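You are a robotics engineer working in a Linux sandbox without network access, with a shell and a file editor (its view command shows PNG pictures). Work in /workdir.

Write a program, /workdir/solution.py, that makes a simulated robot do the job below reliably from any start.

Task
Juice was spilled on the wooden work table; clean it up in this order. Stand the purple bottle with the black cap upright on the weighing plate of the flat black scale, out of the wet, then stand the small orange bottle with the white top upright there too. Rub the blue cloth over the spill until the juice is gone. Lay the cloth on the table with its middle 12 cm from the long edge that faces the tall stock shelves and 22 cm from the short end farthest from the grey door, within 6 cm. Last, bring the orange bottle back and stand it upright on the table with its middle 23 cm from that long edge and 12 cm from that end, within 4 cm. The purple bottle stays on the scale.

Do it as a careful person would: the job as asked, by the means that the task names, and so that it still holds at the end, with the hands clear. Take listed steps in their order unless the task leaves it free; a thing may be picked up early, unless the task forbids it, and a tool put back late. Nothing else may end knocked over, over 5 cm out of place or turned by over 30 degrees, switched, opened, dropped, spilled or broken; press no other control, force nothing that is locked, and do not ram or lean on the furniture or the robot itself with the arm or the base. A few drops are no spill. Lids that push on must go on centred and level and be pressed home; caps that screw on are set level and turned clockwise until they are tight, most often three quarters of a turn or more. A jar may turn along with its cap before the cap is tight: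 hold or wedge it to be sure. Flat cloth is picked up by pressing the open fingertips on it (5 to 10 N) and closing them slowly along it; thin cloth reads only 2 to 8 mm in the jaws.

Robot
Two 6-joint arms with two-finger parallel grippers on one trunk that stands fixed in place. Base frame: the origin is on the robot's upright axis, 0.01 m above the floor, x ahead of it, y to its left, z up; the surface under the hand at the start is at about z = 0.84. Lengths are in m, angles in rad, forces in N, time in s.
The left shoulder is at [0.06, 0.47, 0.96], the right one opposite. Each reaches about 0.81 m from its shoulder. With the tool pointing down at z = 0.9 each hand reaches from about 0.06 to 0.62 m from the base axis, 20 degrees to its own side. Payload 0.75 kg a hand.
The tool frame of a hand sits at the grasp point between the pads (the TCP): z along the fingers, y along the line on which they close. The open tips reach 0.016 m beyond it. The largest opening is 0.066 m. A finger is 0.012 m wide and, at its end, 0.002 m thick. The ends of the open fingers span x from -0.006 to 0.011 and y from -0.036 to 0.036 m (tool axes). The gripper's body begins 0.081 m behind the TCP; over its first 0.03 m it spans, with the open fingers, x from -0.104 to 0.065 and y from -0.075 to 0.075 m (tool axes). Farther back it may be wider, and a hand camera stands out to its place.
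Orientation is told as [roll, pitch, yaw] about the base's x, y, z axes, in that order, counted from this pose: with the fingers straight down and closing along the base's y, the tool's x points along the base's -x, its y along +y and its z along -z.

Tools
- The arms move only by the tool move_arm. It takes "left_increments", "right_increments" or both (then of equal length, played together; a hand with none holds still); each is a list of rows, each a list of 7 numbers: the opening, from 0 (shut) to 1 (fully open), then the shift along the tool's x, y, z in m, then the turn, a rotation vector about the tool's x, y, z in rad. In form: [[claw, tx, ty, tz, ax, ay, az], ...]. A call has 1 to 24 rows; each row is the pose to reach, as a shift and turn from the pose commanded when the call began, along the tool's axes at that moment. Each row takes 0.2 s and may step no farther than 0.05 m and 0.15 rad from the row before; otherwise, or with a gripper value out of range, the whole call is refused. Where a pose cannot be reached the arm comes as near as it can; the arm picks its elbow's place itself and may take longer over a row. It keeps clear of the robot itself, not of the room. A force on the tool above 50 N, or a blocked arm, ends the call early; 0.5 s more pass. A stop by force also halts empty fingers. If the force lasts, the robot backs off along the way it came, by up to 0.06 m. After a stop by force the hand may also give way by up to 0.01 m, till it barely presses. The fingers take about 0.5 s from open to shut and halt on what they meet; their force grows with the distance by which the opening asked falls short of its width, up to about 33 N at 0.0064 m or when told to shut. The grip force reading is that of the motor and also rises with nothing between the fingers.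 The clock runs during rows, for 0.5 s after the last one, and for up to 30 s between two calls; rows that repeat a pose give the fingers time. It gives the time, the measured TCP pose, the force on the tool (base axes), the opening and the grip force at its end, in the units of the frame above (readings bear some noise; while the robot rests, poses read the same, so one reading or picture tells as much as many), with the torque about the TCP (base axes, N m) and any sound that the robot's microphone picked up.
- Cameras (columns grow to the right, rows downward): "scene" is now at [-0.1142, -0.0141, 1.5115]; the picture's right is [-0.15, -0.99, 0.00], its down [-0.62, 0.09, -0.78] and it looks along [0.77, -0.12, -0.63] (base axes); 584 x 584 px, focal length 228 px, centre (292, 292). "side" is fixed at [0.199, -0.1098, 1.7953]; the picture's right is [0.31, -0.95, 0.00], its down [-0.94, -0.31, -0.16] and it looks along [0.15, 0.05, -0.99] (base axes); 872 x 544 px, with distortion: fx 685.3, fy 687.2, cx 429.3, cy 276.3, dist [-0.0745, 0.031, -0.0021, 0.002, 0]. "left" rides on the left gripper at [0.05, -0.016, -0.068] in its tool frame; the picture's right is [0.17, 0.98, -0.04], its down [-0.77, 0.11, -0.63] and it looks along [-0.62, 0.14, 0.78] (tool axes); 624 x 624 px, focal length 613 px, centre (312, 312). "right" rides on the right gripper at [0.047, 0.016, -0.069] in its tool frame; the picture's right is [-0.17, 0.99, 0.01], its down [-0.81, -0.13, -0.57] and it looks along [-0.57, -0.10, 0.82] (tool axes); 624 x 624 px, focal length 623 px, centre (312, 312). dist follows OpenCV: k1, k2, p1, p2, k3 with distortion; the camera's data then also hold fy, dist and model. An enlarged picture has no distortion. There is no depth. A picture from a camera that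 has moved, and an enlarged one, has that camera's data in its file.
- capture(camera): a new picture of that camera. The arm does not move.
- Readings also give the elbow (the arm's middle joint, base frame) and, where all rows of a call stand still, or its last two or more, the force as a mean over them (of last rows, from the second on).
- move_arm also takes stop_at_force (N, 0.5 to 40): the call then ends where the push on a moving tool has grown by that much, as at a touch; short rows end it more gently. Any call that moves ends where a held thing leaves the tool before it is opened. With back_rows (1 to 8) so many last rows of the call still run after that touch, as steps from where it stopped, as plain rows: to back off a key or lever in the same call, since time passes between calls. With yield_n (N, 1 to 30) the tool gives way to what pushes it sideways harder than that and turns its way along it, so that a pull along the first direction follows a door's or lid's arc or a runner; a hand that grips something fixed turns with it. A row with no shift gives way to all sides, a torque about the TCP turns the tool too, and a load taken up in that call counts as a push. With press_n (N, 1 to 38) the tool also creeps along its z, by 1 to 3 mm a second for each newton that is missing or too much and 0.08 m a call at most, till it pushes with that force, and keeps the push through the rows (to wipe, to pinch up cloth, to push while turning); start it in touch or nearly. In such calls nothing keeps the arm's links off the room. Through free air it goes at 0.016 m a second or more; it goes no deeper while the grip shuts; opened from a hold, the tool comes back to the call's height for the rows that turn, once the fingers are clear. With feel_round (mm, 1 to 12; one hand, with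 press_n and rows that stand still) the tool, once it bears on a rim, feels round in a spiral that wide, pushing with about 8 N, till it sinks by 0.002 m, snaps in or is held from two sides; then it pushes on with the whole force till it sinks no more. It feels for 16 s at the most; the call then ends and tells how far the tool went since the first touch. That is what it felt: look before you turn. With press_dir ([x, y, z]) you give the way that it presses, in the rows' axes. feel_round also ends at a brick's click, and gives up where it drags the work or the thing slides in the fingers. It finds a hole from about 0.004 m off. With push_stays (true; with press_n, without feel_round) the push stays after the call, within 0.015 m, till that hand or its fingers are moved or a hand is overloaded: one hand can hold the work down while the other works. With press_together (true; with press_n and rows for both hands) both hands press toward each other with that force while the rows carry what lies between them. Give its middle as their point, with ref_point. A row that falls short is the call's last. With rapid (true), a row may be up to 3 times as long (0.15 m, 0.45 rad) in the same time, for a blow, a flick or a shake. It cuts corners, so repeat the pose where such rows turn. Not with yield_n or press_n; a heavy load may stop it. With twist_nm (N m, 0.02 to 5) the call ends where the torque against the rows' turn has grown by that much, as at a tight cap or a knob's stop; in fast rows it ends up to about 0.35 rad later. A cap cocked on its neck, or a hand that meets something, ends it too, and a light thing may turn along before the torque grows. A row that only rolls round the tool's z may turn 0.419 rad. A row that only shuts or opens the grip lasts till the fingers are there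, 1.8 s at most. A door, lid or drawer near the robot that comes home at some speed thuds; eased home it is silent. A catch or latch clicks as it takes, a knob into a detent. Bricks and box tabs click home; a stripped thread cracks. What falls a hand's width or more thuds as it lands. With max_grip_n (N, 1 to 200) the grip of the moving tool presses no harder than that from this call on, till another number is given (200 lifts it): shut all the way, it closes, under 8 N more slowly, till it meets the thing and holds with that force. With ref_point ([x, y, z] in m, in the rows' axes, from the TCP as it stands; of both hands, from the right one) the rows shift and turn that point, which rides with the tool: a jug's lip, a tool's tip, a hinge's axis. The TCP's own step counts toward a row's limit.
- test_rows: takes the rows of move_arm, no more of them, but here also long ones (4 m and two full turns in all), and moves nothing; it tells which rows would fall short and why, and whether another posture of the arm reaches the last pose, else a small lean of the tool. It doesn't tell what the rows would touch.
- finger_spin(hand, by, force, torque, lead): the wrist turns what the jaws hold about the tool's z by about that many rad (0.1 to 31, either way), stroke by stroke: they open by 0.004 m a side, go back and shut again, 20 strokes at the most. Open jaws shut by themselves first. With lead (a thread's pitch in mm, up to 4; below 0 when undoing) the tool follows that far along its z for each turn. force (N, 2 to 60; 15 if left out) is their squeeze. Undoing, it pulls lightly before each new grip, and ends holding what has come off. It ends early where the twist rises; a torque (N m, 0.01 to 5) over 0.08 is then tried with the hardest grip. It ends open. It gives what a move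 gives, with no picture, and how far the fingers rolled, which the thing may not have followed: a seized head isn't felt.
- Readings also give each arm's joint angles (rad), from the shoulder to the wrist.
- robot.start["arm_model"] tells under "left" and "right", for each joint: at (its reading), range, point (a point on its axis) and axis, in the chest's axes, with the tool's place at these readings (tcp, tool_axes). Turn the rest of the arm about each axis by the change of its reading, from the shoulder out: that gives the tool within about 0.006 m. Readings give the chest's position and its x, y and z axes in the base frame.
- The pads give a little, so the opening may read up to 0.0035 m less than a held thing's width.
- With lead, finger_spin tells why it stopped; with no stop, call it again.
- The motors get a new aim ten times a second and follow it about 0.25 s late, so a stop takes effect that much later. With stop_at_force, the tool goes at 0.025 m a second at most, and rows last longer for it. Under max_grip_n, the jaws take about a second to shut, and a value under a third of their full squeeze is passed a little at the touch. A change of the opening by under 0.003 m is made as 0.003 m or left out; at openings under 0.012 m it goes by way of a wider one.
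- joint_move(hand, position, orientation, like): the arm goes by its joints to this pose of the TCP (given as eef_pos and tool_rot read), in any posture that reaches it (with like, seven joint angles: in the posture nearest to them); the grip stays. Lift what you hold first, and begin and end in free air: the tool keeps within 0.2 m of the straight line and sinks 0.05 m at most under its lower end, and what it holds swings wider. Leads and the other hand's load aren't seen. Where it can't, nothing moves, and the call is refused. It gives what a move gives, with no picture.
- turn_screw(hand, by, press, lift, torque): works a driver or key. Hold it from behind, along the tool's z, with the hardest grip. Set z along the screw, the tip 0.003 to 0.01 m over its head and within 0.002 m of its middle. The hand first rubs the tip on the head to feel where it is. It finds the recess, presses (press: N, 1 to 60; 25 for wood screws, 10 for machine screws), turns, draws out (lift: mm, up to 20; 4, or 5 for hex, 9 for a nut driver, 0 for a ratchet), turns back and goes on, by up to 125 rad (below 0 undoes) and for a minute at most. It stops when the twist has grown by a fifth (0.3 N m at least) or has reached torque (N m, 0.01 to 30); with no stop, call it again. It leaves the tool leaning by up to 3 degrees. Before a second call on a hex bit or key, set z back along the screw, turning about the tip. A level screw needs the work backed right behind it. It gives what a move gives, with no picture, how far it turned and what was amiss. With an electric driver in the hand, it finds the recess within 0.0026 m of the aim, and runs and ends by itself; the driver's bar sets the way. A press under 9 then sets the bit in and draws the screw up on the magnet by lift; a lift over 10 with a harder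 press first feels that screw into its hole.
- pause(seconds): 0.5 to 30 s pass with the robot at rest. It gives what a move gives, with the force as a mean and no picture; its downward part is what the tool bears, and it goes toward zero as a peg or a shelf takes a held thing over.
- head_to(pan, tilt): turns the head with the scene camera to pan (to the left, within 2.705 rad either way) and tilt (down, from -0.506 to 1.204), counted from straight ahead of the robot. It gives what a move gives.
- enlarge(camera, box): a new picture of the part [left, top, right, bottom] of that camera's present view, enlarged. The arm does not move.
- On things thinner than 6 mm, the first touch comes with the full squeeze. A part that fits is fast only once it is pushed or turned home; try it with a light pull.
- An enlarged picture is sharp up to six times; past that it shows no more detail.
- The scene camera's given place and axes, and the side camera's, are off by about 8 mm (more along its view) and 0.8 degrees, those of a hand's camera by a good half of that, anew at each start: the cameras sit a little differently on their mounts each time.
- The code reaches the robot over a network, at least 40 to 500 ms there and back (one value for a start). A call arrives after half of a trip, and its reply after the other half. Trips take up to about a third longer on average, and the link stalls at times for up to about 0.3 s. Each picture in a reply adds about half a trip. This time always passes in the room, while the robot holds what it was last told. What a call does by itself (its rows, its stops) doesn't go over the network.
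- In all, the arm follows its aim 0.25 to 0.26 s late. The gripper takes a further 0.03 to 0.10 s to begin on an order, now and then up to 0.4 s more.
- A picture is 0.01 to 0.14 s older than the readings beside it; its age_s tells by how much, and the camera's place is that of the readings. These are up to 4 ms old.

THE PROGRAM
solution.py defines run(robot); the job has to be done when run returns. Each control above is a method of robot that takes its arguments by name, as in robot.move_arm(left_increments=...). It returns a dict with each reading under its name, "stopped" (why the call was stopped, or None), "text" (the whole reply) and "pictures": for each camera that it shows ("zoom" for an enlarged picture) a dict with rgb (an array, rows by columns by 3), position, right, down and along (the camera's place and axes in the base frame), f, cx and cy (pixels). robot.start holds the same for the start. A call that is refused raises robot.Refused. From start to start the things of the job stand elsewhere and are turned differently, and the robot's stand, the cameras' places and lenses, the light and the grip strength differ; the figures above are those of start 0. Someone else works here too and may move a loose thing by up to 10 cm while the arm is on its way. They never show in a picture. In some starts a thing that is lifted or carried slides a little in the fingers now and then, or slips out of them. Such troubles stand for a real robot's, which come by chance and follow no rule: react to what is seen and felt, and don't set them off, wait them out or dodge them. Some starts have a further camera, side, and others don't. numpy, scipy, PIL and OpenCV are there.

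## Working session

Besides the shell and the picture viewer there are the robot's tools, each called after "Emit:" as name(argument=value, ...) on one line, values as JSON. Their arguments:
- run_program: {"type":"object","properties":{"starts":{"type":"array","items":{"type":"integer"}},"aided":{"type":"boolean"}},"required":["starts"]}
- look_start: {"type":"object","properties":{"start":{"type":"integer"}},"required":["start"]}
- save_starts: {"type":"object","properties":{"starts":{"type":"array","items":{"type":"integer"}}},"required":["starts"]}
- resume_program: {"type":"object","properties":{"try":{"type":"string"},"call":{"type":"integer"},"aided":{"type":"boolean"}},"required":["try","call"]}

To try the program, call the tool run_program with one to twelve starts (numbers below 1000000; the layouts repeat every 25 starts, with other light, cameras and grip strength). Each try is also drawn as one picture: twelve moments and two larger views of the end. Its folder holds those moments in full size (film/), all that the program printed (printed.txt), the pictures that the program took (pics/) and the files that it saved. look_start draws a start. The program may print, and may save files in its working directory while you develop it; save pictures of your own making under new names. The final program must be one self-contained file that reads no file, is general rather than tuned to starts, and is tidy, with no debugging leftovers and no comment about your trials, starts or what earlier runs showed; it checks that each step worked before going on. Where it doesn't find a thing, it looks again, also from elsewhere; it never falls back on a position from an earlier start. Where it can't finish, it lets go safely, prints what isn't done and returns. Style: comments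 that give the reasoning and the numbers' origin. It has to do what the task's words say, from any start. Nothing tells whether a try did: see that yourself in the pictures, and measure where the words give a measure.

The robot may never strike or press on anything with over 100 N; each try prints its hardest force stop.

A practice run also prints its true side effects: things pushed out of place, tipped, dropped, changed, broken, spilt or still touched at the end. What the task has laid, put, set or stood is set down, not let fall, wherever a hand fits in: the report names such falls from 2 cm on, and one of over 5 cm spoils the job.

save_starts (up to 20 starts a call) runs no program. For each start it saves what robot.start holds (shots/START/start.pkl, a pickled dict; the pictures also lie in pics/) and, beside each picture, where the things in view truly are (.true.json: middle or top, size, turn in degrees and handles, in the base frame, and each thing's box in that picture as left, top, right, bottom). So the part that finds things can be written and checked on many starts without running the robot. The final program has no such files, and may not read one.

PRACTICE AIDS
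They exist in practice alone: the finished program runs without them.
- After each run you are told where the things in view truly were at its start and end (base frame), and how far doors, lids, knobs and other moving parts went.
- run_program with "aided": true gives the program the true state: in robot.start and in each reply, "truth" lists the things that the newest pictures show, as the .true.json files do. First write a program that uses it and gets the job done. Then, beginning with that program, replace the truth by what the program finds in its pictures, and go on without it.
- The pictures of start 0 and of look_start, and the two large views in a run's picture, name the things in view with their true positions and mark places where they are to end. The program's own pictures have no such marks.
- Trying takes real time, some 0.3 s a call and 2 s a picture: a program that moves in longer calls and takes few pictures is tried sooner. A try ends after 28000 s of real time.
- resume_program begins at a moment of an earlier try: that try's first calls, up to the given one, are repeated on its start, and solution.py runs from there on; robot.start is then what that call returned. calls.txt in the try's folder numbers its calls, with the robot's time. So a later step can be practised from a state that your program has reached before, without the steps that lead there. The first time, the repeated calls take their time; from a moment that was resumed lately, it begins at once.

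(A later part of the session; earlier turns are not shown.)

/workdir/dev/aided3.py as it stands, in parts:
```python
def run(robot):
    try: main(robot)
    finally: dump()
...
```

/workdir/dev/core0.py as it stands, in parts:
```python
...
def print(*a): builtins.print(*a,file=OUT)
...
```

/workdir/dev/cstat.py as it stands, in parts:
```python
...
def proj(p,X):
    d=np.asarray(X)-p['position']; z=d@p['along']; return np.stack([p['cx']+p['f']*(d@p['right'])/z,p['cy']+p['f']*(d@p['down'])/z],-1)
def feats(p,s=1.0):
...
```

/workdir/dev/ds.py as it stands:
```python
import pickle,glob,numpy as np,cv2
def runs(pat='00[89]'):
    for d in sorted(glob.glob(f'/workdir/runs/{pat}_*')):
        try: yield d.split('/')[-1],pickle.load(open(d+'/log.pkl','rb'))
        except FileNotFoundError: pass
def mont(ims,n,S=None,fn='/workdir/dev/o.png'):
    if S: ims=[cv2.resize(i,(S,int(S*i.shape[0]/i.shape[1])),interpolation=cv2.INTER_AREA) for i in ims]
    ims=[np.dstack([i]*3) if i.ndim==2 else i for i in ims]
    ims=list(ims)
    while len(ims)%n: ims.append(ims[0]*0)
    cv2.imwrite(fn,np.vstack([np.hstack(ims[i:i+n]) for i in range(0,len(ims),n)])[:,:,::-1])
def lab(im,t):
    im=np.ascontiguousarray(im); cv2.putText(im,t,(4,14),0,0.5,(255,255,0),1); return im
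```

```bash
cd /workdir/dev && cat > v0.py <<'EOF'
import cv2, numpy as np
from scipy import ndimage
from scipy.optimize import least_squares
from scipy.spatial.transform import Rotation
UP=np.array([0,0,1.]); TABLE_Z=0.85
def ramp(x,lo,hi): return np.clip((x-lo)/(hi-lo),0,1)
def turned(v): return Rotation.from_rotvec(v).as_matrix()
def sample(im,px): return cv2.remap(im,px[...,0].astype(np.float32),px[...,1].astype(np.float32),cv2.INTER_LINEAR,borderMode=cv2.BORDER_REPLICATE)
class View:
    def __init__(s,pic,tcp=None,R=None):
        s.rgb=pic['rgb']; s.eye=np.array(pic['position']); s.axes=np.array([pic['right'],pic['down'],pic['along']]); s.f=pic['f']; s.c=np.array([pic['cx'],pic['cy']])-0.5
        s.tcp=s.eye if tcp is None else tcp; s.R=np.eye(3) if R is None else R
        rgb=cv2.GaussianBlur(s.rgb.astype(np.float32),(0,0),1.0)
        g=np.mgrid[0.33:0.75:0.005,-0.4:0.25:0.005,TABLE_Z:1].reshape(3,-1).T
        g=g[(g-s.eye)@s.axes[2]>0.02]; u=s.project(g).round().astype(int); u=u[s.shows(u)]
        S=rgb[u[:,1],u[:,0]]; S=S[(S[:,0]>1.2*S[:,2])&(S[:,1]>50)]
        s.wood=np.median(S,0); l=np.log(rgb/s.wood+0.05)
        red,blue,light=l[...,0]-l[...,1],l[...,2]-l[...,1],l.max(2)
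        s.F=np.dstack([2*red,2*blue,light])
        s.purple=ramp(blue,0.25,0.5)*ramp(red,-0.15,0.03)
        s.orange=ramp(red,0.15,0.45)*ramp(-blue,0.0,0.25)
        s.cloth=ramp(blue-red,0.4,0.6)*ramp(-red,0.1,0.2)
        s.dark=ramp(-light,0.4,1.0)
    def project(s,X):
        d=(X-s.eye)@s.axes.T; return s.c+s.f*d[...,:2]/np.maximum(d[...,2:],0.005)
    def shows(s,u): return ((u>=2)&(u<len(s.rgb)-2)).all(-1)
    def ground(s,u,z):
        r=np.r_[(np.asarray(u)-s.c)/s.f,1]@s.axes; return s.eye+r*(z-s.eye[2])/r[2]
def outline(px,count=60):
    ring=cv2.convexHull(px.astype(np.float32),returnPoints=False)[:,0]; ring=np.r_[ring,ring[0]]
    side=np.diff(px[ring],axis=0); ln=np.linalg.norm(side,axis=1); run=np.r_[0,np.cumsum(ln)]
    at=(np.arange(count)+.5)*run[-1]/count; k=np.searchsorted(run,at)-1; sh=(at-run[k])/ln[k]
    mix=np.zeros((count,len(px))); mix[np.arange(count),ring[k]]=1-sh; mix[np.arange(count),ring[k+1]]=sh
    return mix,side[k][:,::-1]*[1,-1]/ln[k,None]
def edges(im,px,n,reach):
    st=np.arange(-reach-3,reach+4); pr=sample(im,px[:,None]+st[None,:,None]*n[:,None])
    d=ndimage.correlate1d(pr,np.array([1,1,1,0,-1,-1,-1])/3,axis=1)[:,3:-3]; st=st[3:-3]
    if d.ndim==3: d=np.linalg.norm(d,axis=2); d=d/(d+0.25)
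    b=np.argmax(d*(1-0.4*(st/reach)**2),1)
    return px+st[b,None]*n,ramp(d[np.arange(len(b)),b],0.15,0.5)
def fit(parts,guess,spread,reaches,start=None):
    x=np.zeros(len(guess)) if start is None else (start-guess)/spread
    for reach in reaches:
        seen=[]
        for v,px,im in parts(guess+x*spread):
            mix,n=outline(px); e,w=edges(im,mix@px,n,reach); seen.append((mix,n,e,w*v.shows(mix@px),v.shows(mix@px)))
        def miss(x): return np.concatenate([((mix@px-e)*n).sum(1) for (_,px,_),(mix,n,e,_,_) in zip(parts(guess+x*spread),seen)])
        W=np.concatenate([q[3] for q in seen]); sg=max(1.5,reach/5)
        def res(x):
            r=miss(x)/sg; return np.r_[np.sign(r)*np.sqrt(W*np.log1p(r*r)),x]
        x=least_squares(res,x,method='lm',xtol=1e-3,ftol=1e-3,diff_step=None).x
    ok=(W*(abs(miss(x))<2.5)).reshape(len(seen),-1).sum(1)/np.maximum([q[4].sum() for q in seen],10)
    return guess+x*spread,ok
def solid(prof,n=24):
    a=np.linspace(0,2*np.pi,n,endpoint=False); return np.array([[r*np.cos(t),r*np.sin(t),h] for h,r in prof for t in a])
def draw(im,parts,view,col=(0,255,0)):
    for v,px,_ in parts:
        if v is view: cv2.polylines(im,[(cv2.convexHull(px.astype(np.float32))*16).astype(np.int32)],True,col,1,cv2.LINE_AA,4)
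    return im
EOF
cat > t_fing.py <<'EOF'
from ds import *; from v0 import *
np.set_printoptions(precision=1,suppress=True,linewidth=200)
def finger(g): return np.array([[x,y,0.016] for x in(-g[4],0.006) for y in (0,0.002)]+[[g[0],0,-0.006],[-g[1],0,-0.006],[g[0],g[2],-0.006],[-g[1],g[3],-0.006]])
V=[]
for n,L in runs():
    for e in [e for e in L if e['tag']=='cal'][:2]: v=View(e['pic'],e['p'],e['R']); v.w=e['w']; v.n=n+e['cam']; V.append(v)
def fparts(v,g): return lambda sh:[(v,v.project(v.tcp+((finger(g)+[0,v.w/2,0])*[1,s,1]+sh)@v.R.T),v.dark) for s in(-1,1)]
g=np.array([0.010,0.010,0.012,0.012,0.006])
ims=[]
for v in V:
    ims.append(draw((255*(v.rgb/255.)**0.5).astype(np.uint8),fparts(v,g)(np.zeros(3)),v))
mont(ims[:6],3)
EOF
python3 t_fing.py
```

```text
(no output)
```

View /workdir/dev/o.png

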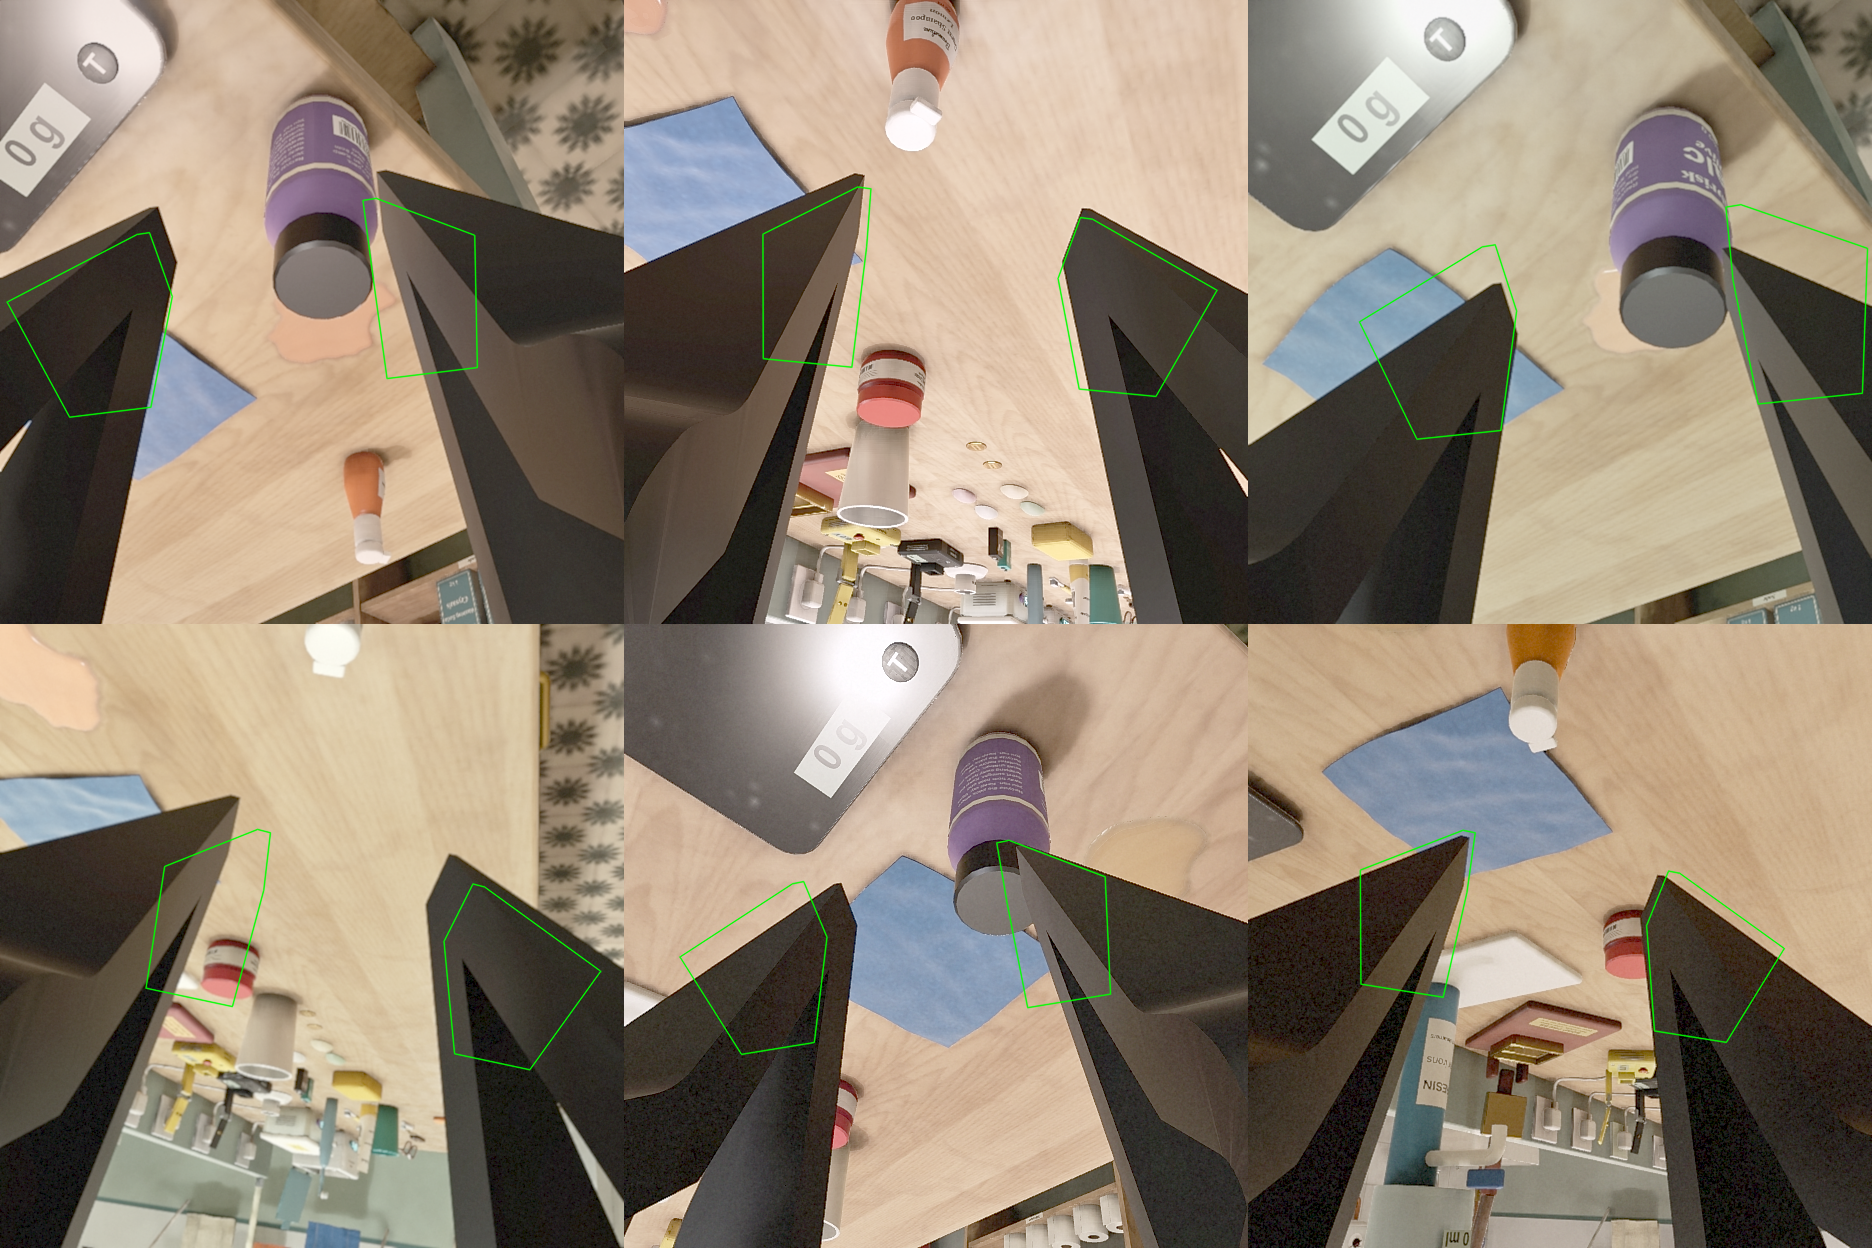

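```bash
cd /workdir/dev && cat > t_fing.py <<'EOF'
from ds import *; from v0 import *
import time
np.set_printoptions(precision=1,suppress=True,linewidth=200)
def finger(g): return np.array([[x,y,0.016] for x in(-0.006,0.006) for y in (g[3],0.002)]+[[x,y,-0.014] for x in(-g[0],g[0]) for y in (g[1],g[2])])
V=[]
for n,L in runs():
    for e in [e for e in L if e['tag']=='cal']: v=View(e['pic'],e['p'],e['R']); v.w=e['w']; v.n=n+e['cam']; V.append(v)
def fp(v,g,sh): return [(v,v.project(v.tcp+((finger(g)+[0,v.w/2,0])*[1,s,1]+sh)@v.R.T),v.dark) for s in(-1,1)]
g=np.array([0.011,0.001,0.017,0.0005])
for it in range(2):
  G=[]
  for v in V:
    x,ok=fit(lambda x:fp(v,g,x),np.zeros(3),np.full(3,0.005),(70,35,15,6))
    x,ok=fit(lambda x:fp(v,x[3:],x[:3]),np.r_[x,g],np.r_[np.full(3,0.005),np.full(4,0.001)],(10,5,4)); G.append(x)
  print(np.median(G,0)*1000,np.std(G,0)*1000); g=np.median(G,0)[3:]
ims=[]
for v in V:
    t=time.time()
    x,ok=fit(lambda x:fp(v,g,x),np.zeros(3),np.full(3,0.005),(70,35,15,6)); print(v.n,x*1000,ok.round(2)*100,round(time.time()-t,2))
    ims.append(draw((255*(v.rgb/255.)**0.5).astype(np.uint8),fp(v,g,x),v))
mont(ims[:18],6,312)
EOF
python3 t_fing.py
```

```text
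[ 2.2 -0.5 -0.1 11.8  2.6 15.9  0.4] [4.7 3.1 5.5 0.5 0.3 0.8 0.5]
[ 2.  -0.7  1.9 12.1  2.9 15.6  0.7] [4.7 3.  5.3 0.4 0.3 0.7 0.5]
008_start0right [2.5 2.2 3.2] [55. 52.] 0.01
008_start0left [ 1.6 -1.  -0.1] [50. 56.] 0.01
008_start0right [3.  2.8 2.2] [53. 55.] 0.01
008_start1right [-7.8 -1.1  2.3] [57. 67.] 0.01
008_start1left [ 2.7 -5.4  2.7] [58. 54.] 0.01
008_start1right [-7.6 -1.3  2.4] [60. 74.] 0.01
008_start2right [-7.2  3.3 10.4] [63. 50.] 0.01
008_start2left [-3.9 -0.6  4.5] [60. 62.] 0.01
008_start2right [-6.2  2.7  9.9] [63. 60.] 0.01
008_start5right [-2.7 -2.1  7. ] [53. 54.] 0.01
008_start5left [-3.3  1.   8.1] [54. 50.] 0.01
008_start5right [-2.9 -1.8  6.9] [57. 51.] 0.01
009_start28right [ 1.8 -6.9  7. ] [58. 55.] 0.01
009_start28left [ 5.  -5.9 -7.9] [86. 65.] 0.01
009_start28right [ 3.4 -5.9  2.3] [46. 45.] 0.02
009_start28right [ 2.7 -7.5  6.9] [53. 53.] 0.01
009_start31right [-3.9 -2.9  0.2] [63. 61.] 0.01
009_start31left [ 5.7 -1.8  0.4] [58. 53.] 0.01
009_start31right [-2.2 -1.  -3.7] [63. 34.] 0.01
009_start31right [-4.2 -1.9  0.4] [62. 58.] 0.01
009_start37right [-2.1  2.5  5.6] [63. 71.] 0.01
009_start37left [-4.3 -6.1  1.8] [53. 58.] 0.01
009_start37right [-1.8  2.7  5.7] [62. 68.] 0.01
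009_start37right [-0.5  3.1  5.1] [62. 68.] 0.01
009_start39right [ 6.9  2.6 -5.7] [48. 42.] 0.01
009_start39left [ 2.1 -0.8 -1.5] [60. 38.] 0.01
009_start39right [ 6.9  2.7 -5.6] [59. 52.] 0.01
009_start39right [ 7.4  2.2 -6.6] [52. 45.] 0.01
009_start4right [2.  3.3 0.5] [58. 35.] 0.01
009_start4left [3.7 1.3 2.9] [58. 42.] 0.01
009_start4right [ 4.3  3.9 -4.4] [45. 46.] 0.01
009_start4right [ 3.4  3.3 -0.1] [50. 47.] 0.01
009_start7right [ 0.1 -1.4  1.3] [53. 53.] 0.01
009_start7left [ 1.1 -4.  -2.5] [50. 57.] 0.01
009_start7right [ 0.4 -0.9  2.2] [53. 55.] 0.01
009_start7right [ 2.1 -1.1  1.6] [53. 53.] 0.01
009_start8right [ 3.  -1.4 -2.7] [57. 43.] 0.01
009_start8left [-1.  -1.4  7.5] [62. 53.] 0.01
009_start8right [ 3.8 -1.1 -3.4] [53. 47.] 0.01
009_start8right [ 3.9 -1.4 -2.6] [54. 50.] 0.01
009_start9right [7.5 0.6 0.2] [55. 40.] 0.01
009_start9left [-4.6  1.9 10.2] [55. 57.] 0.01
009_start9right [8.1 1.1 0.8] [55. 51.] 0.01
009_start9right [9.5 1.  0.7] [45. 56.] 0.01
```

View /workdir/dev/o.png

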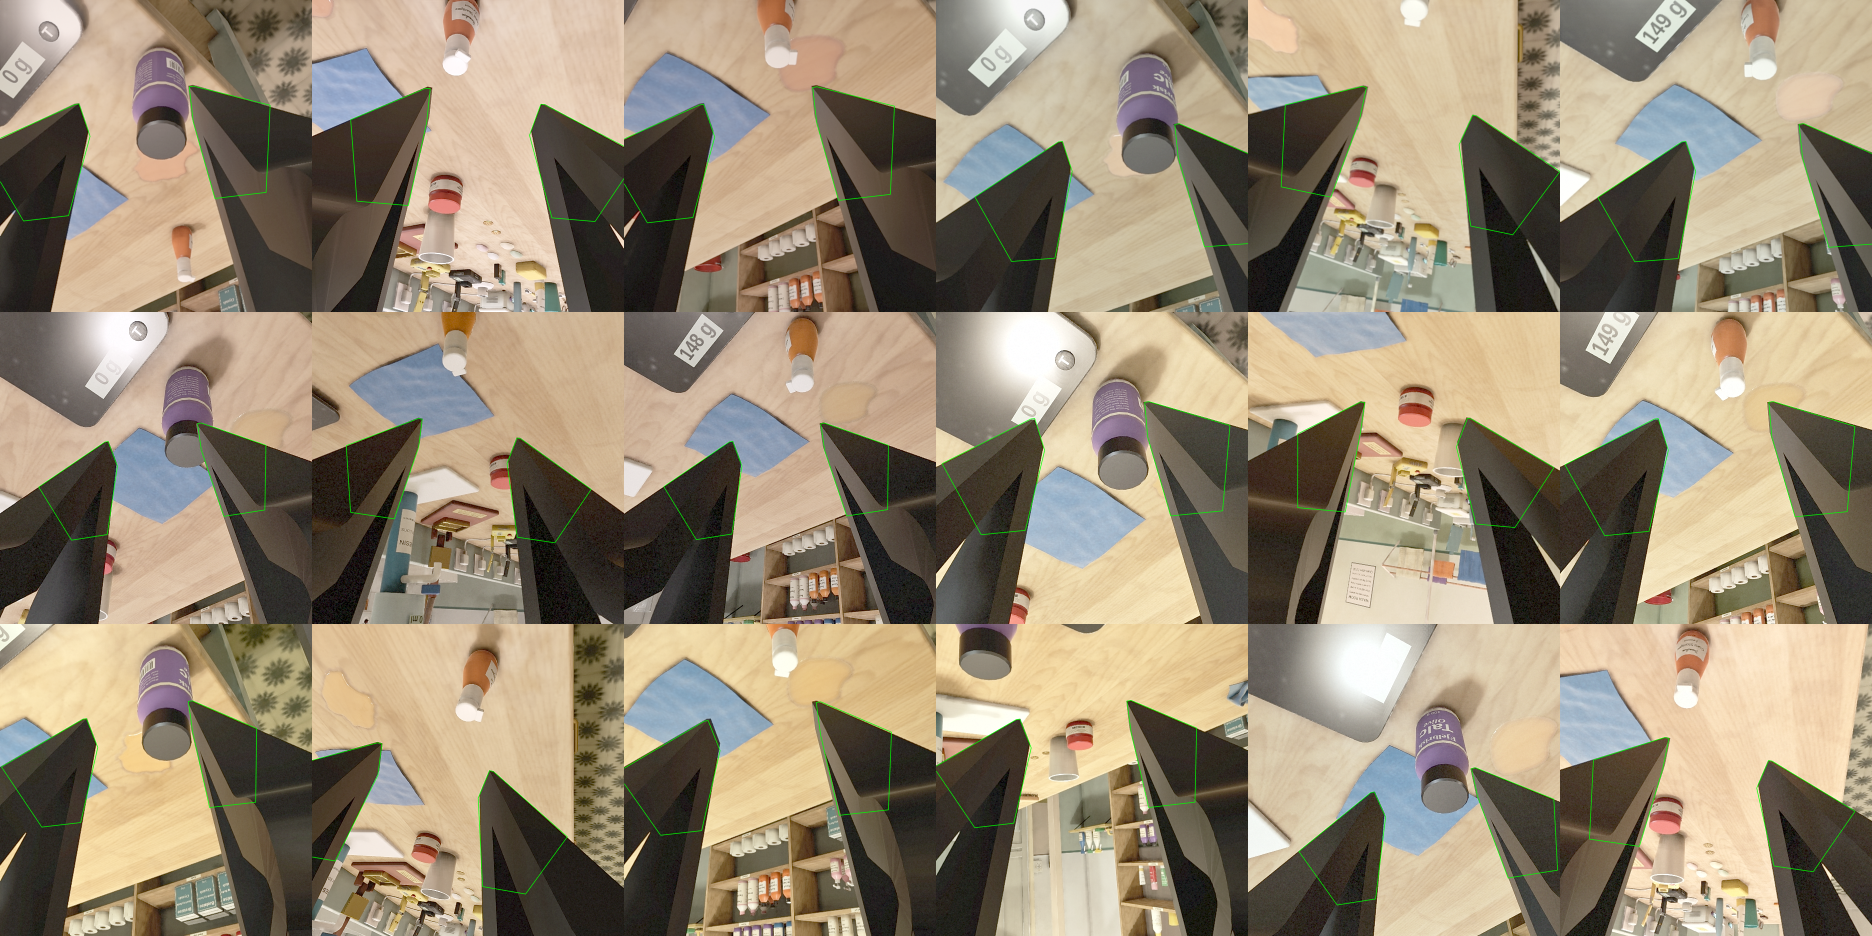

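```bash
cd /workdir/dev && cat > t_bot.py <<'EOF'
from ds import *; from v0 import *
import time,sys
np.set_printoptions(precision=1,suppress=True,linewidth=200)
FING=np.array([[x,y,0.016] for x in(-0.006,0.006) for y in (0.0005,0.002)]+[[x,y,-0.004] for x in(-0.01,0.01) for y in (0.002,0.011)])
def fp(vs,sh): return [(v,v.project(v.tcp+((FING+[0,v.w/2,0])*[1,s,1]+sh)@v.R.T),v.dark) for v in vs for s in(-1,1)]
def mk(e): v=View(e['pic'],e['p'],e['R']); v.w=e['w']; v.e=e; return v
def prof(nm,g):
    if nm=='talc': return [(g[0],g[1]),(g[2],g[1]),(g[3],g[4])],[(g[3],g[5]),(0.116,g[5])]
    return [(0.001,g[0]),(g[1],g[2]),(g[3],g[4]),(g[5],g[6])],[(g[5],g[7]),(g[8],g[9])]
G={'talc':np.array([0.006,0.0235,0.085,0.099,0.018,0.018]),'gues':np.array([0.012,0.018,0.0165,0.03,0.0155,0.053,0.0095,0.0095,0.082,0.0095])}
def bp(nm,g,vs,x):
    b,t=prof(nm,g); out=[]
    for v in vs:
        T=turned(v.R@x[3:6])
        for pts,im in ((solid(b),v.purple if nm=='talc' else v.orange),(solid(t),v.F)):
            out.append((v,v.project(v.tcp+(x[:3]+pts*x[6]-v.tcp)@T),im))
    return out
D=[]
for n,L in runs():
    for i,e in enumerate(L):
        if e['tag']!='cal': continue
        vs=[mk(q) for q in L[i:i+4]]; nm=L[i+1]['tag'][3:]
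        sh,ok=fit(lambda x:fp(vs[:2],x),np.zeros(3),np.full(3,0.005),(70,35,20,10,6,4))
        for v in vs: v.eye=v.eye-v.R@sh
        t=[t for k,t in L[i+1]['truth'].items() if k.startswith(nm) and 'bottle' in k][0]; foot=np.array([*t['centre'][:2],t['foot_top_z'][0]])
        D.append((n+e['cam'][0],nm,vs[1:],foot,sh))
def locate(nm,vs,foot):
    v=vs[0]; m=(v.purple if nm=='talc' else v.orange)>0.5; m=cv2.morphologyEx(m.astype(np.uint8),cv2.MORPH_CLOSE,np.ones((15,15)))
    k,l,st,c=cv2.connectedComponentsWithStats(m); b=1+np.argmax(st[1:,4]); h=0.05 if nm=='talc' else 0.025
    f0=v.ground(c[b],foot[2]+h+0.008)-h*UP
    g0=np.r_[f0,0,0,0,1]; sp=np.r_[0.03,0.03,0.015,[0.06]*3,0.01]
    x0,ok0=fit(lambda x:bp(nm,G[nm],vs[:1],x),g0,sp,(30,20,10,5))
    x1,ok1=fit(lambda x:bp(nm,G[nm],vs[:2],x),g0,sp,(30,15,8,4),x0)
    return g0,sp,x0,ok0,x1,ok1
if __name__=='__main__':
  for it in range(3):
    for nm in G:
        X=[]
        for n,m,vs,foot,sh in D:
            if m!=nm: continue
            g0,sp,x0,ok0,x1,ok1=locate(nm,vs,foot); sp[6]=1e-5; x1[6]=1
            x,ok=fit(lambda x:bp(nm,x[7:],vs[:2],x),np.r_[g0,G[nm]],np.r_[sp,np.full(len(G[nm]),0.001)],(10,6,4),np.r_[x1,G[nm]]); X.append(x[7:])
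        G[nm]=np.median(X,0); print(nm,G[nm]*1000,np.std(X,0)*1000)
  ims=[]
  for n,nm,vs,foot,sh in D:
    g0,sp,x0,ok0,x1,ok1=locate(nm,vs,foot)
    x2,ok2=fit(lambda x:bp(nm,G[nm],vs,x),g0,sp,(30,15,8,4),x1)
    print(f'{n:13s}',nm,sh*1000,'e0',(x0[:3]-foot)*1000,'e1',(x1[:3]-foot)*1000,'d2',(x2[:3]-x1[:3])*1000,'turn',x1[3:6]*100,'s',x1[6].round(3),(ok2*100).round())
    for v in vs: ims.append(draw(v.rgb.copy(),bp(nm,G[nm],vs,x1),v))
  mont(ims[36:36+24],6,312)
EOF
python3 t_bot.py
```

```text
talc [ 7.1 23.3 84.1 97.8 18.  18.7] [0.4 0.3 0.4 0.3 0.  0.1]
gues [14.6 17.9 16.2 29.7 14.7 53.9  9.5  9.8 82.6  9.9] [0.6 0.3 0.6 0.1 0.3 0.9 0.3 0.3 0.7 0.2]
talc [ 7.9 23.3 82.6 97.7 18.  18.7] [0.3 0.2 0.5 0.2 0.1 0.1]
gues [14.8 18.  16.2 29.5 14.8 54.1  9.6  9.9 82.9 10. ] [0.6 0.2 0.6 0.1 0.2 0.8 0.2 0.3 0.5 0.1]
talc [ 8.6 23.3 80.5 97.8 17.7 18.6] [0.3 0.2 0.4 0.2 0.3 0.1]
gues [14.9 18.1 16.2 29.4 14.9 54.3  9.6 10.  83.1 10. ] [0.6 0.2 0.6 0.1 0.2 0.7 0.2 0.3 0.5 0.1]
008_start0r   talc [3.5 2.2 1.1] e0 [ 3.1 -3.8  4. ] e1 [ 2.9 -3.5  4.4] d2 [ 0.2 -0.2 -1.9] turn [ 0.4 -4.1 -3.2] s 0.999 [ 58. 100.  58. 100.  44. 100.]
008_start0l   gues [ 3.2 -0.9 -2.3] e0 [-2.5 -8.9  3.3] e1 [-0.8 -5.9  1.6] d2 [-0.3  1.3 -0.1] turn [ 4.2  2.1 -2.7] s 1.006 [ 56.  97.  61.  95.  33. 100.]
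008_start0r   gues [3.9 2.7 0.7] e0 [ 5.2 -6.1  0.5] e1 [ 2.  -2.3 -1. ] d2 [ 1.3 -0.7 -0.5] turn [ 0.2 -3.8 -6. ] s 1.005 [ 59.  93.  59.  95.  44. 100.]
008_start1r   talc [-7.2 -1.1  1. ] e0 [ 0.2 -3.9  2.8] e1 [ 0.5 -5.4  3.9] d2 [ 0.9  0.4 -2.8] turn [ 3.8 -0.9  2.1] s 0.996 [ 53. 100.  50. 100.  34.  50.]
008_start1l   gues [ 3.8 -5.4  0.6] e0 [ 4.   3.6 -0.4] e1 [ 1.7  4.4 -1.7] d2 [ 0.2 -0.5 -0.7] turn [-0.7 -3.   0.2] s 1.001 [66. 88. 72. 85. 58. 90.]
008_start1r   gues [-6.8 -1.3  1. ] e0 [ 1.9 -4.4 -0.1] e1 [ 4.3 -9.2 -1.1] d2 [-0.9  3.6 -1.2] turn [ 5.  -1.3  4.5] s 1.002 [53. 89. 51. 92. 35. 94.]
008_start2r   talc [-4.9  3.3  9.3] e0 [-1.2 -4.9  5.6] e1 [-0.4 -5.8  6. ] d2 [ 0.1  0.  -1.2] turn [11.1 -1.5 -0. ] s 0.999 [ 63. 100.  55. 100.  41. 100.]
008_start2l   gues [-2.9 -0.8  2.8] e0 [0.9 6.4 6.4] e1 [-0.6  7.   3.6] d2 [ 1.4 -3.3 -3.4] turn [-5.1  0.1  3.1] s 1.008 [70. 90. 66. 88. 61. 96.]
008_start2r   gues [-4.8  2.8  8.8] e0 [ 4.9 -8.2  2.4] e1 [  6.1 -12.6   1.9] d2 [-2.   5.2 -1.3] turn [12.3 -1.5  1.4] s 1.002 [60. 90. 32. 95. 38. 96.]
008_start5r   talc [-2.  -2.1  5.3] e0 [0.5 3.  5.6] e1 [-0.2  3.9  4.8] d2 [ 0.1  0.2 -1.6] turn [-1.6  3.7 -2.1] s 1.002 [ 60. 100.  60. 100.  46. 100.]
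008_start5l   gues [-2.2  0.8  6.2] e0 [-3.8 -4.4  0.7] e1 [-4.9 -2.2 -2.2] d2 [ 2.9 -0.2 -1.2] turn [ 4.1  0.8 -2.5] s 0.998 [67. 93. 68. 94. 67. 97.]
008_start5r   gues [-2.3 -1.7  5.2] e0 [3.5 1.4 3. ] e1 [-1.1  4.5  2. ] d2 [ 0.2  0.1 -0.2] turn [-1.1  4.1 -3.9] s 1.002 [ 64.  92.  62.  94.  57. 100.]
009_start28r  talc [ 2.5 -7.   6. ] e0 [ 5.4 -3.7  4.7] e1 [ 1.5 -2.3  4.4] d2 [ 0.8  0.5 -3. ] turn [-0.8 -1.1 -5.9] s 1.001 [ 62. 100.  58. 100.  27. 100.]
009_start28l  gues [ 6.2 -5.9 -9.8] e0 [ 1.9 -3.9  1.3] e1 [ -5.9 -11.    0.1] d2 [ 0.  -1.1 -1.2] turn [15.   0.5 10. ] s 1.004 [60. 92. 63. 91.  3. 52.]
009_start28r  gues [ 1.6 -7.1  7.1] e0 [ 4.5 -8.4  2.9] e1 [-1.5 -3.8  1.4] d2 [ 1.8  0.4 -1.7] turn [-0.9 -0.5 -7.9] s 1.0 [68. 90. 74. 90. 66. 97.]
009_start28r  gues [ 3.2 -7.3  5.9] e0 [ 2.1 -7.4  0.4] e1 [-0.7 -1.2 -0.6] d2 [ 1.9  0.7 -1. ] turn [-1.2  0.5 -6.5] s 1.004 [ 63.  90.  67. 100.  57.  88.]
009_start31r  talc [-3.  -2.8 -1.4] e0 [ 3.9 -4.6  5.9] e1 [ 1.4 -2.4  7.2] d2 [-0.9 -0.3  2. ] turn [ 2.3 -1.4 -6. ] s 0.996 [ 65. 100.  60. 100.  58.   0.]
009_start31l  gues [ 7.4 -1.7  0. ] e0 [-0.5 -0.9  3.4] e1 [1.4 4.4 3.1] d2 [ 0.  -1.8 -1. ] turn [-3.8  2.  -6.4] s 1.0 [62. 99. 61. 99. 38. 87.]
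009_start31r  gues [-4.1 -2.1  0.2] e0 [ 4.3 -7.1  3. ] e1 [ 0.3 -3.1  3.6] d2 [ 0.8 -0.9 -0.9] turn [ 1.7 -1.7 -8.9] s 0.995 [63. 93. 57. 92. 62. 90.]
009_start31r  gues [-3.8 -2.1  0.2] e0 [-3.  -6.1 -1.7] e1 [-0.4 -5.1  2.4] d2 [-0.3  0.7 -0.4] turn [ 1.8 -0.3 -4.4] s 0.983 [62. 92. 53. 95. 44. 93.]
009_start37r  talc [-1.3  2.6  3.9] e0 [ 1.  -1.8  4.2] e1 [ 0.4 -2.   4.9] d2 [ 0.   0.1 -0.8] turn [1.6 0.5 0.2] s 0.998 [ 63. 100.  59. 100.  50. 100.]
009_start37l  gues [-1.9 -5.7 -0.2] e0 [2.7 4.4 1.4] e1 [3.5 3.  0. ] d2 [-1.1 -0.4 -0.8] turn [-2.8 -2.7  1.3] s 1.005 [ 64.  93.  60.  88.  45. 100.]
009_start37r  gues [-0.9  2.7  3.6] e0 [-1.6 -2.9  1.4] e1 [ 0.1 -3.   0.4] d2 [-0.3  0.3  0.3] turn [ 1.8  0.6 -0.5] s 1.003 [77. 90. 77. 90. 65. 95.]
009_start37r  gues [0.3 2.9 3.7] e0 [-7.6 -4.6  1.3] e1 [-0.9 -4.   1. ] d2 [-0.   1.6  0.2] turn [2.1 1.7 2.4] s 0.999 [68. 92. 72. 97. 60. 94.]
009_start39r  talc [ 6.9  2.1 -4.8] e0 [ 1.5 -2.6  6.8] e1 [ 0.  -2.1  7.1] d2 [ 0.5 -0.  -2.3] turn [ 1.1 -0.8 -1.8] s 0.999 [ 63. 100.  62. 100.  52. 100.]
009_start39l  gues [ 3.3 -1.1 -2.3] e0 [-2.8 -2.3  3.7] e1 [1.6 4.6 2.7] d2 [-0.2 -3.4 -1.5] turn [-7.   1.2 -8.4] s 1.003 [75. 90. 33. 88. 46. 77.]
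009_start39r  gues [ 6.7  2.5 -5. ] e0 [ 2.7 -2.8  2.7] e1 [ 2.2 -4.   1.9] d2 [-1.3  0.6 -0.2] turn [ 1.9 -0.2 -1.1] s 1.002 [58. 92. 59. 96. 40. 96.]
009_start39r  gues [ 7.7  2.  -7. ] e0 [-2.6 -2.6  0.7] e1 [ 0.1 -2.4  1.4] d2 [ 0.3  0.6 -0.4] turn [ 1.9  0.1 -2.2] s 0.997 [63. 93. 60. 93. 37. 94.]
009_start4r   talc [ 2.9  3.5 -1.4] e0 [ 3.8 -0.9  1.9] e1 [-0.6 -0.7  2.8] d2 [ 0.5  0.4 -2. ] turn [ 5.4  2.  -4.9] s 0.997 [ 57. 100.  55. 100.  50. 100.]
009_start4l   gues [4.3 1.2 1.5] e0 [-2.5 -7.7  5.3] e1 [ 0.7 -0.7  3.1] d2 [-1.3 -1.2 -0.2] turn [-1.7  0.7 -6.6] s 1.005 [ 59.  91.  54.  94.  37. 100.]
009_start4r   gues [ 4.1  3.  -0.9] e0 [ 5.9 -6.4  2. ] e1 [ 3.  -4.9  1.3] d2 [-2.4  2.8 -0.1] turn [ 7.   2.8 -3.5] s 1.001 [72. 90. 56. 91. 56. 92.]
009_start4r   gues [ 4.4  3.3 -0.4] e0 [-6.5 -8.8  4. ] e1 [ 0.6 -6.5  3. ] d2 [ 1.1  5.3 -2.2] turn [ 7.9  3.4 -1.1] s 1.001 [50. 70. 42. 83. 48. 87.]
009_start7r   talc [ 2.  -1.8 -0.1] e0 [2.5 2.3 2.7] e1 [0.2 1.9 4. ] d2 [ 0.7  0.2 -1.8] turn [-2.9  0.8 -0.9] s 0.995 [ 58. 100.  55. 100.  51. 100.]
009_start7l   gues [ 2.  -3.9 -3.8] e0 [-2.3 -2.1  0.6] e1 [1.4 1.4 0.5] d2 [-0.7 -0.1 -0.3] turn [-0.5 -0.  -8.3] s 1.0 [62. 95. 58. 91. 42. 90.]
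009_start7r   gues [ 0.7 -1.3  2.7] e0 [0.3 1.1 3.2] e1 [-2.5  0.9  2.3] d2 [ 1.6 -0.8 -0.3] turn [-2.6  0.8 -3.3] s 1.0 [76. 90. 68. 90. 65. 96.]
009_start7r   gues [ 1.6 -1.7  2. ] e0 [-3.5 -5.5  0.5] e1 [-2.3  0.7  2.4] d2 [ 1.  -0.   0.1] turn [-2.9  2.5 -1.6] s 0.993 [ 73.  90.  65.  90.  48. 100.]
009_start8r   talc [ 3.8 -1.6 -3.4] e0 [4.  0.8 5.1] e1 [-1.1  3.1  5.7] d2 [-0.1 -0.   0.5] turn [ 0.1  1.6 -7.6] s 0.999 [ 60. 100.  61. 100.  66.   0.]
009_start8l   gues [-0.1 -1.5  5.3] e0 [2.1 4.9 1.8] e1 [2.4 7.4 0.2] d2 [-0.4 -3.6 -1.6] turn [-5.1 -1.8  0.1] s 1.005 [74. 88. 28. 87. 52. 94.]
009_start8r   gues [ 4.2 -1.6 -3.3] e0 [ 5.5 -0.3  2.5] e1 [-0.8  3.5  2.2] d2 [-0.1  0.2 -0.5] turn [-0.3  1.8 -7.4] s 0.999 [60. 91. 63. 94. 49. 94.]
009_start8r   gues [ 4.3 -1.5 -3. ] e0 [-0.3 -5.2  1.7] e1 [-0.5  3.   2.8] d2 [ 1.6  0.4 -0.8] turn [-0.4  2.  -8. ] s 0.999 [ 56.  92.  59.  95.  50. 100.]
009_start9r   talc [ 8.4  1.1 -1.9] e0 [-3.6  2.7  4.6] e1 [-1.  -0.6  4.4] d2 [ 0.2  0.4 -1.9] turn [1.9 0.5 5.2] s 0.999 [ 58. 100.  55. 100.  48. 100.]
009_start9l   gues [-3.4  1.8  7.9] e0 [-4.  -1.3  0.3] e1 [-1.3  1.1 -0.7] d2 [ 1.9 -1.  -2.3] turn [ 0.8 -1.2 -4.8] s 1.001 [75. 88. 77. 96. 70. 90.]
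009_start9r   gues [ 8.6  1.1 -0.1] e0 [-3.8  0.1  2.5] e1 [ 0.2 -2.8  2.4] d2 [-1.3  1.1 -0.4] turn [2.8 0.5 5.6] s 1.0 [ 62.  89.  56.  89.  51. 100.]
009_start9r   gues [10.3  1.  -1.5] e0 [-7.5 -1.5  7.1] e1 [ 0.8 -1.6  1.3] d2 [-0.2  0.6  0.5] turn [2.7 1.5 4.2] s 1.004 [62. 92. 60. 92. 45. 88.]
```

View /workdir/dev/o.png

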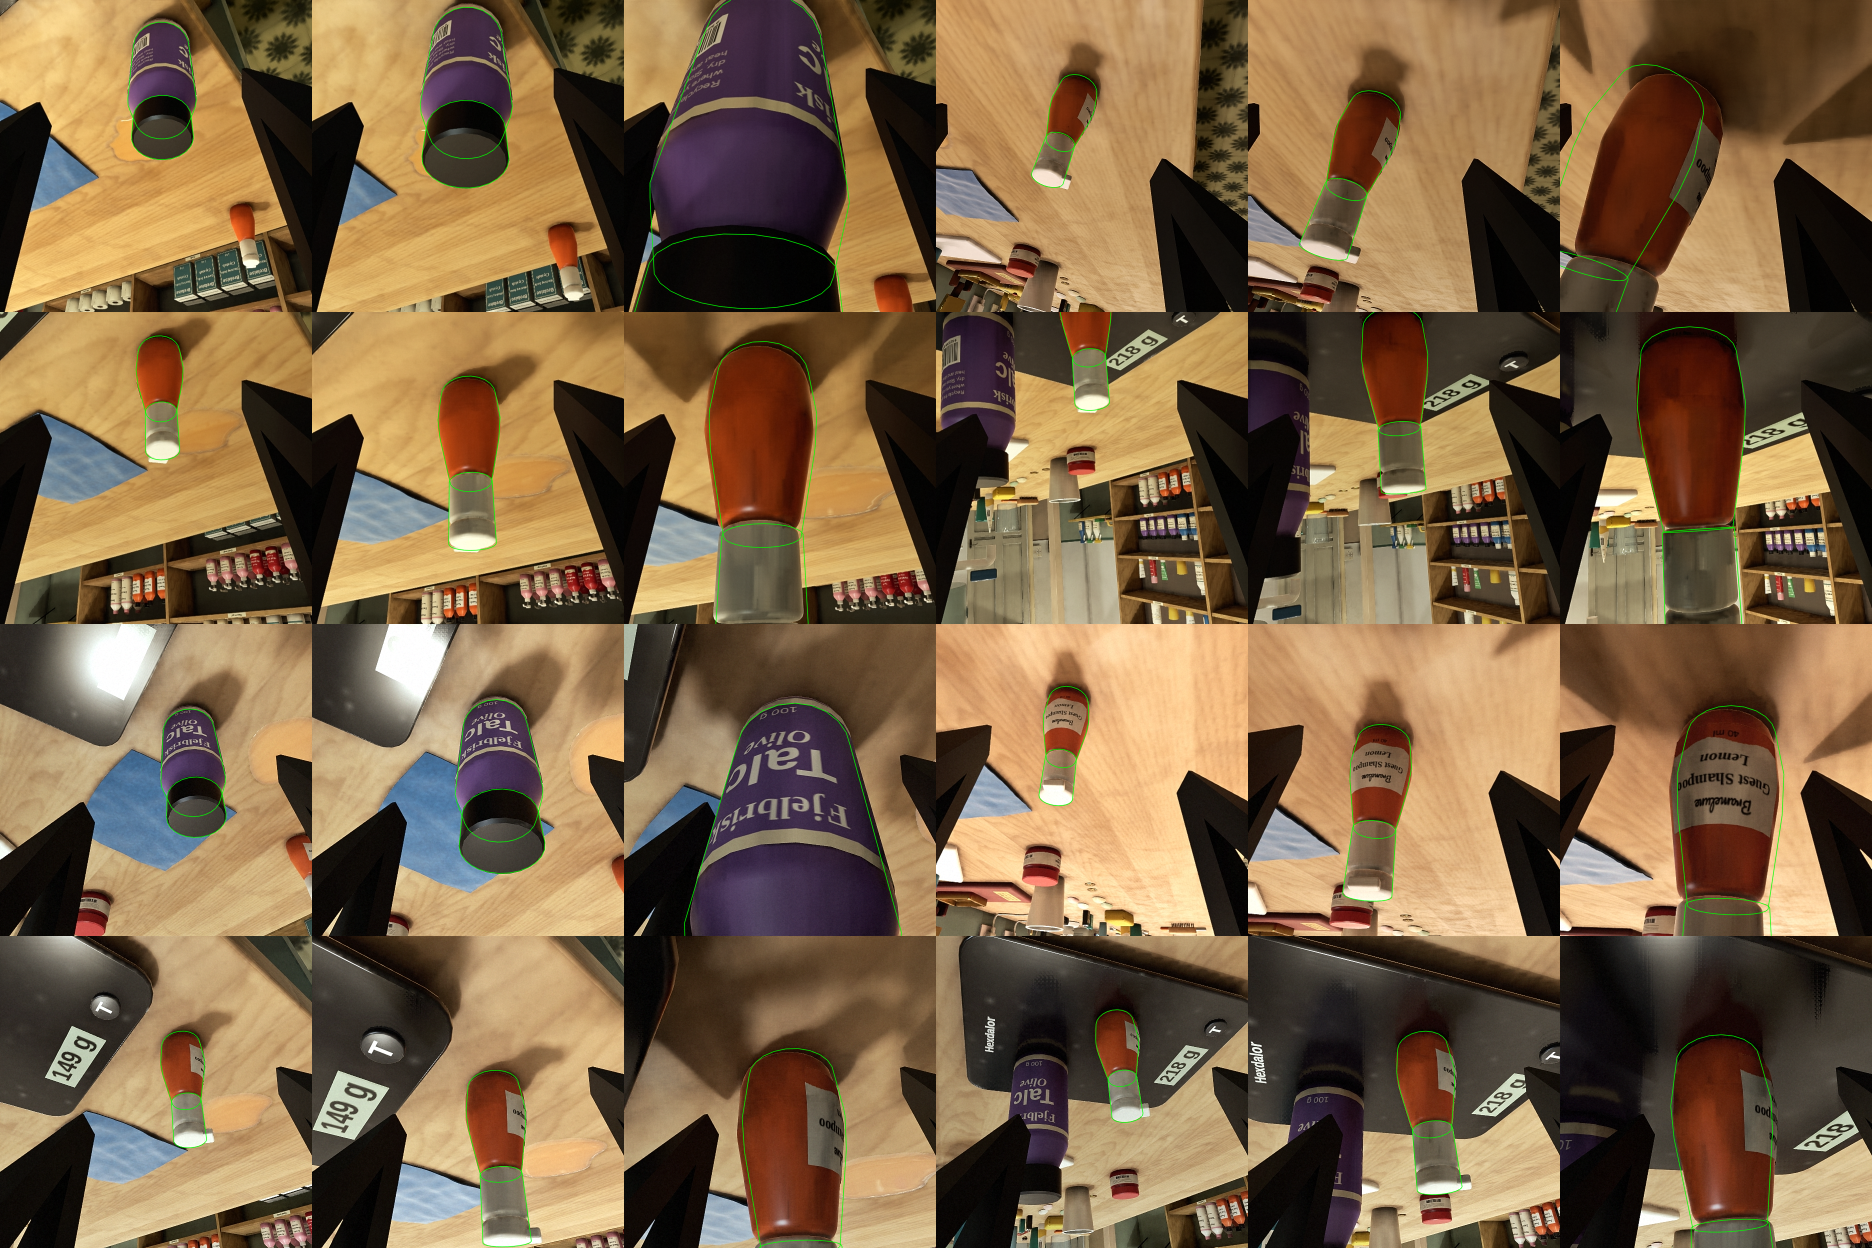

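```bash
cd /workdir/dev && cat > t_scene.py <<'EOF'
from ds import *; from v0 import *
import time
np.set_printoptions(precision=1,suppress=True,linewidth=200)
def heading(a): return np.array([np.cos(a),np.sin(a),0])
def find_edge(v,out,pivot,half,span):
    best=None; offs=np.arange(*span,0.002); along=np.linspace(-half,half,80)
    for a in out+np.radians(np.arange(-16,16,0.25)):
        n=heading(a); P=pivot+along[:,None,None]*np.cross(UP,n)+offs[None,:,None]*n
        pr=sample(v.F,v.project(P)); d=np.linalg.norm(ndimage.correlate1d(pr,[.5,.5,0,-.5,-.5],axis=1),axis=2); s=np.percentile(d,30,axis=0)
        if best is None or s.max()>best[0].max(): best=s,n
    s,n=best
    return s,n,offs
ims=[]
import matplotlib; matplotlib.use('agg'); import matplotlib.pyplot as plt
fig,ax=plt.subplots(2,1,figsize=(14,8))
for n,L in runs():
    e=[e for e in L if e['tag']=='wide'][1]; v=View(e['pic']); T=e['truth']
    for k,(o,pv,h,sp) in enumerate([(np.pi/2,[0.65,0,TABLE_Z],0.3,(0.1,0.55)),(np.pi,[0.5,-0.08,TABLE_Z],0.3,(0.1,0.36))]):
        s,nn,offs=find_edge(v,o,np.array(pv),h,sp); ax[k].plot(offs-offs[s.argmax()],s)
    G=np.mgrid[0.8:0.2:-0.002,0.45:-0.55:-0.002,TABLE_Z:1][...,0].transpose(1,2,0); u=v.project(G)
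    F=sample(v.F,u); warm=(F[...,0]-F[...,1])/2; warm=cv2.GaussianBlur(warm,(0,0),1.5)
    bg=cv2.medianBlur(np.clip(128+warm*300,0,255).astype(np.uint8),81); an=warm-(bg-128.)/300
    ims.append(lab(np.dstack([np.clip(128+an*800,0,255)]*3).astype(np.uint8),n))
mont(ims,4,470); plt.savefig('o2.png')
EOF
python3 t_scene.py
```

```text
Traceback (most recent call last):
  File "/workdir/dev/t_scene.py", line 14, in <module>
    import matplotlib; matplotlib.use('agg'); import matplotlib.pyplot as plt
    ^^^^^^^^^^^^^^^^^
ModuleNotFoundError: No module named 'matplotlib'
```

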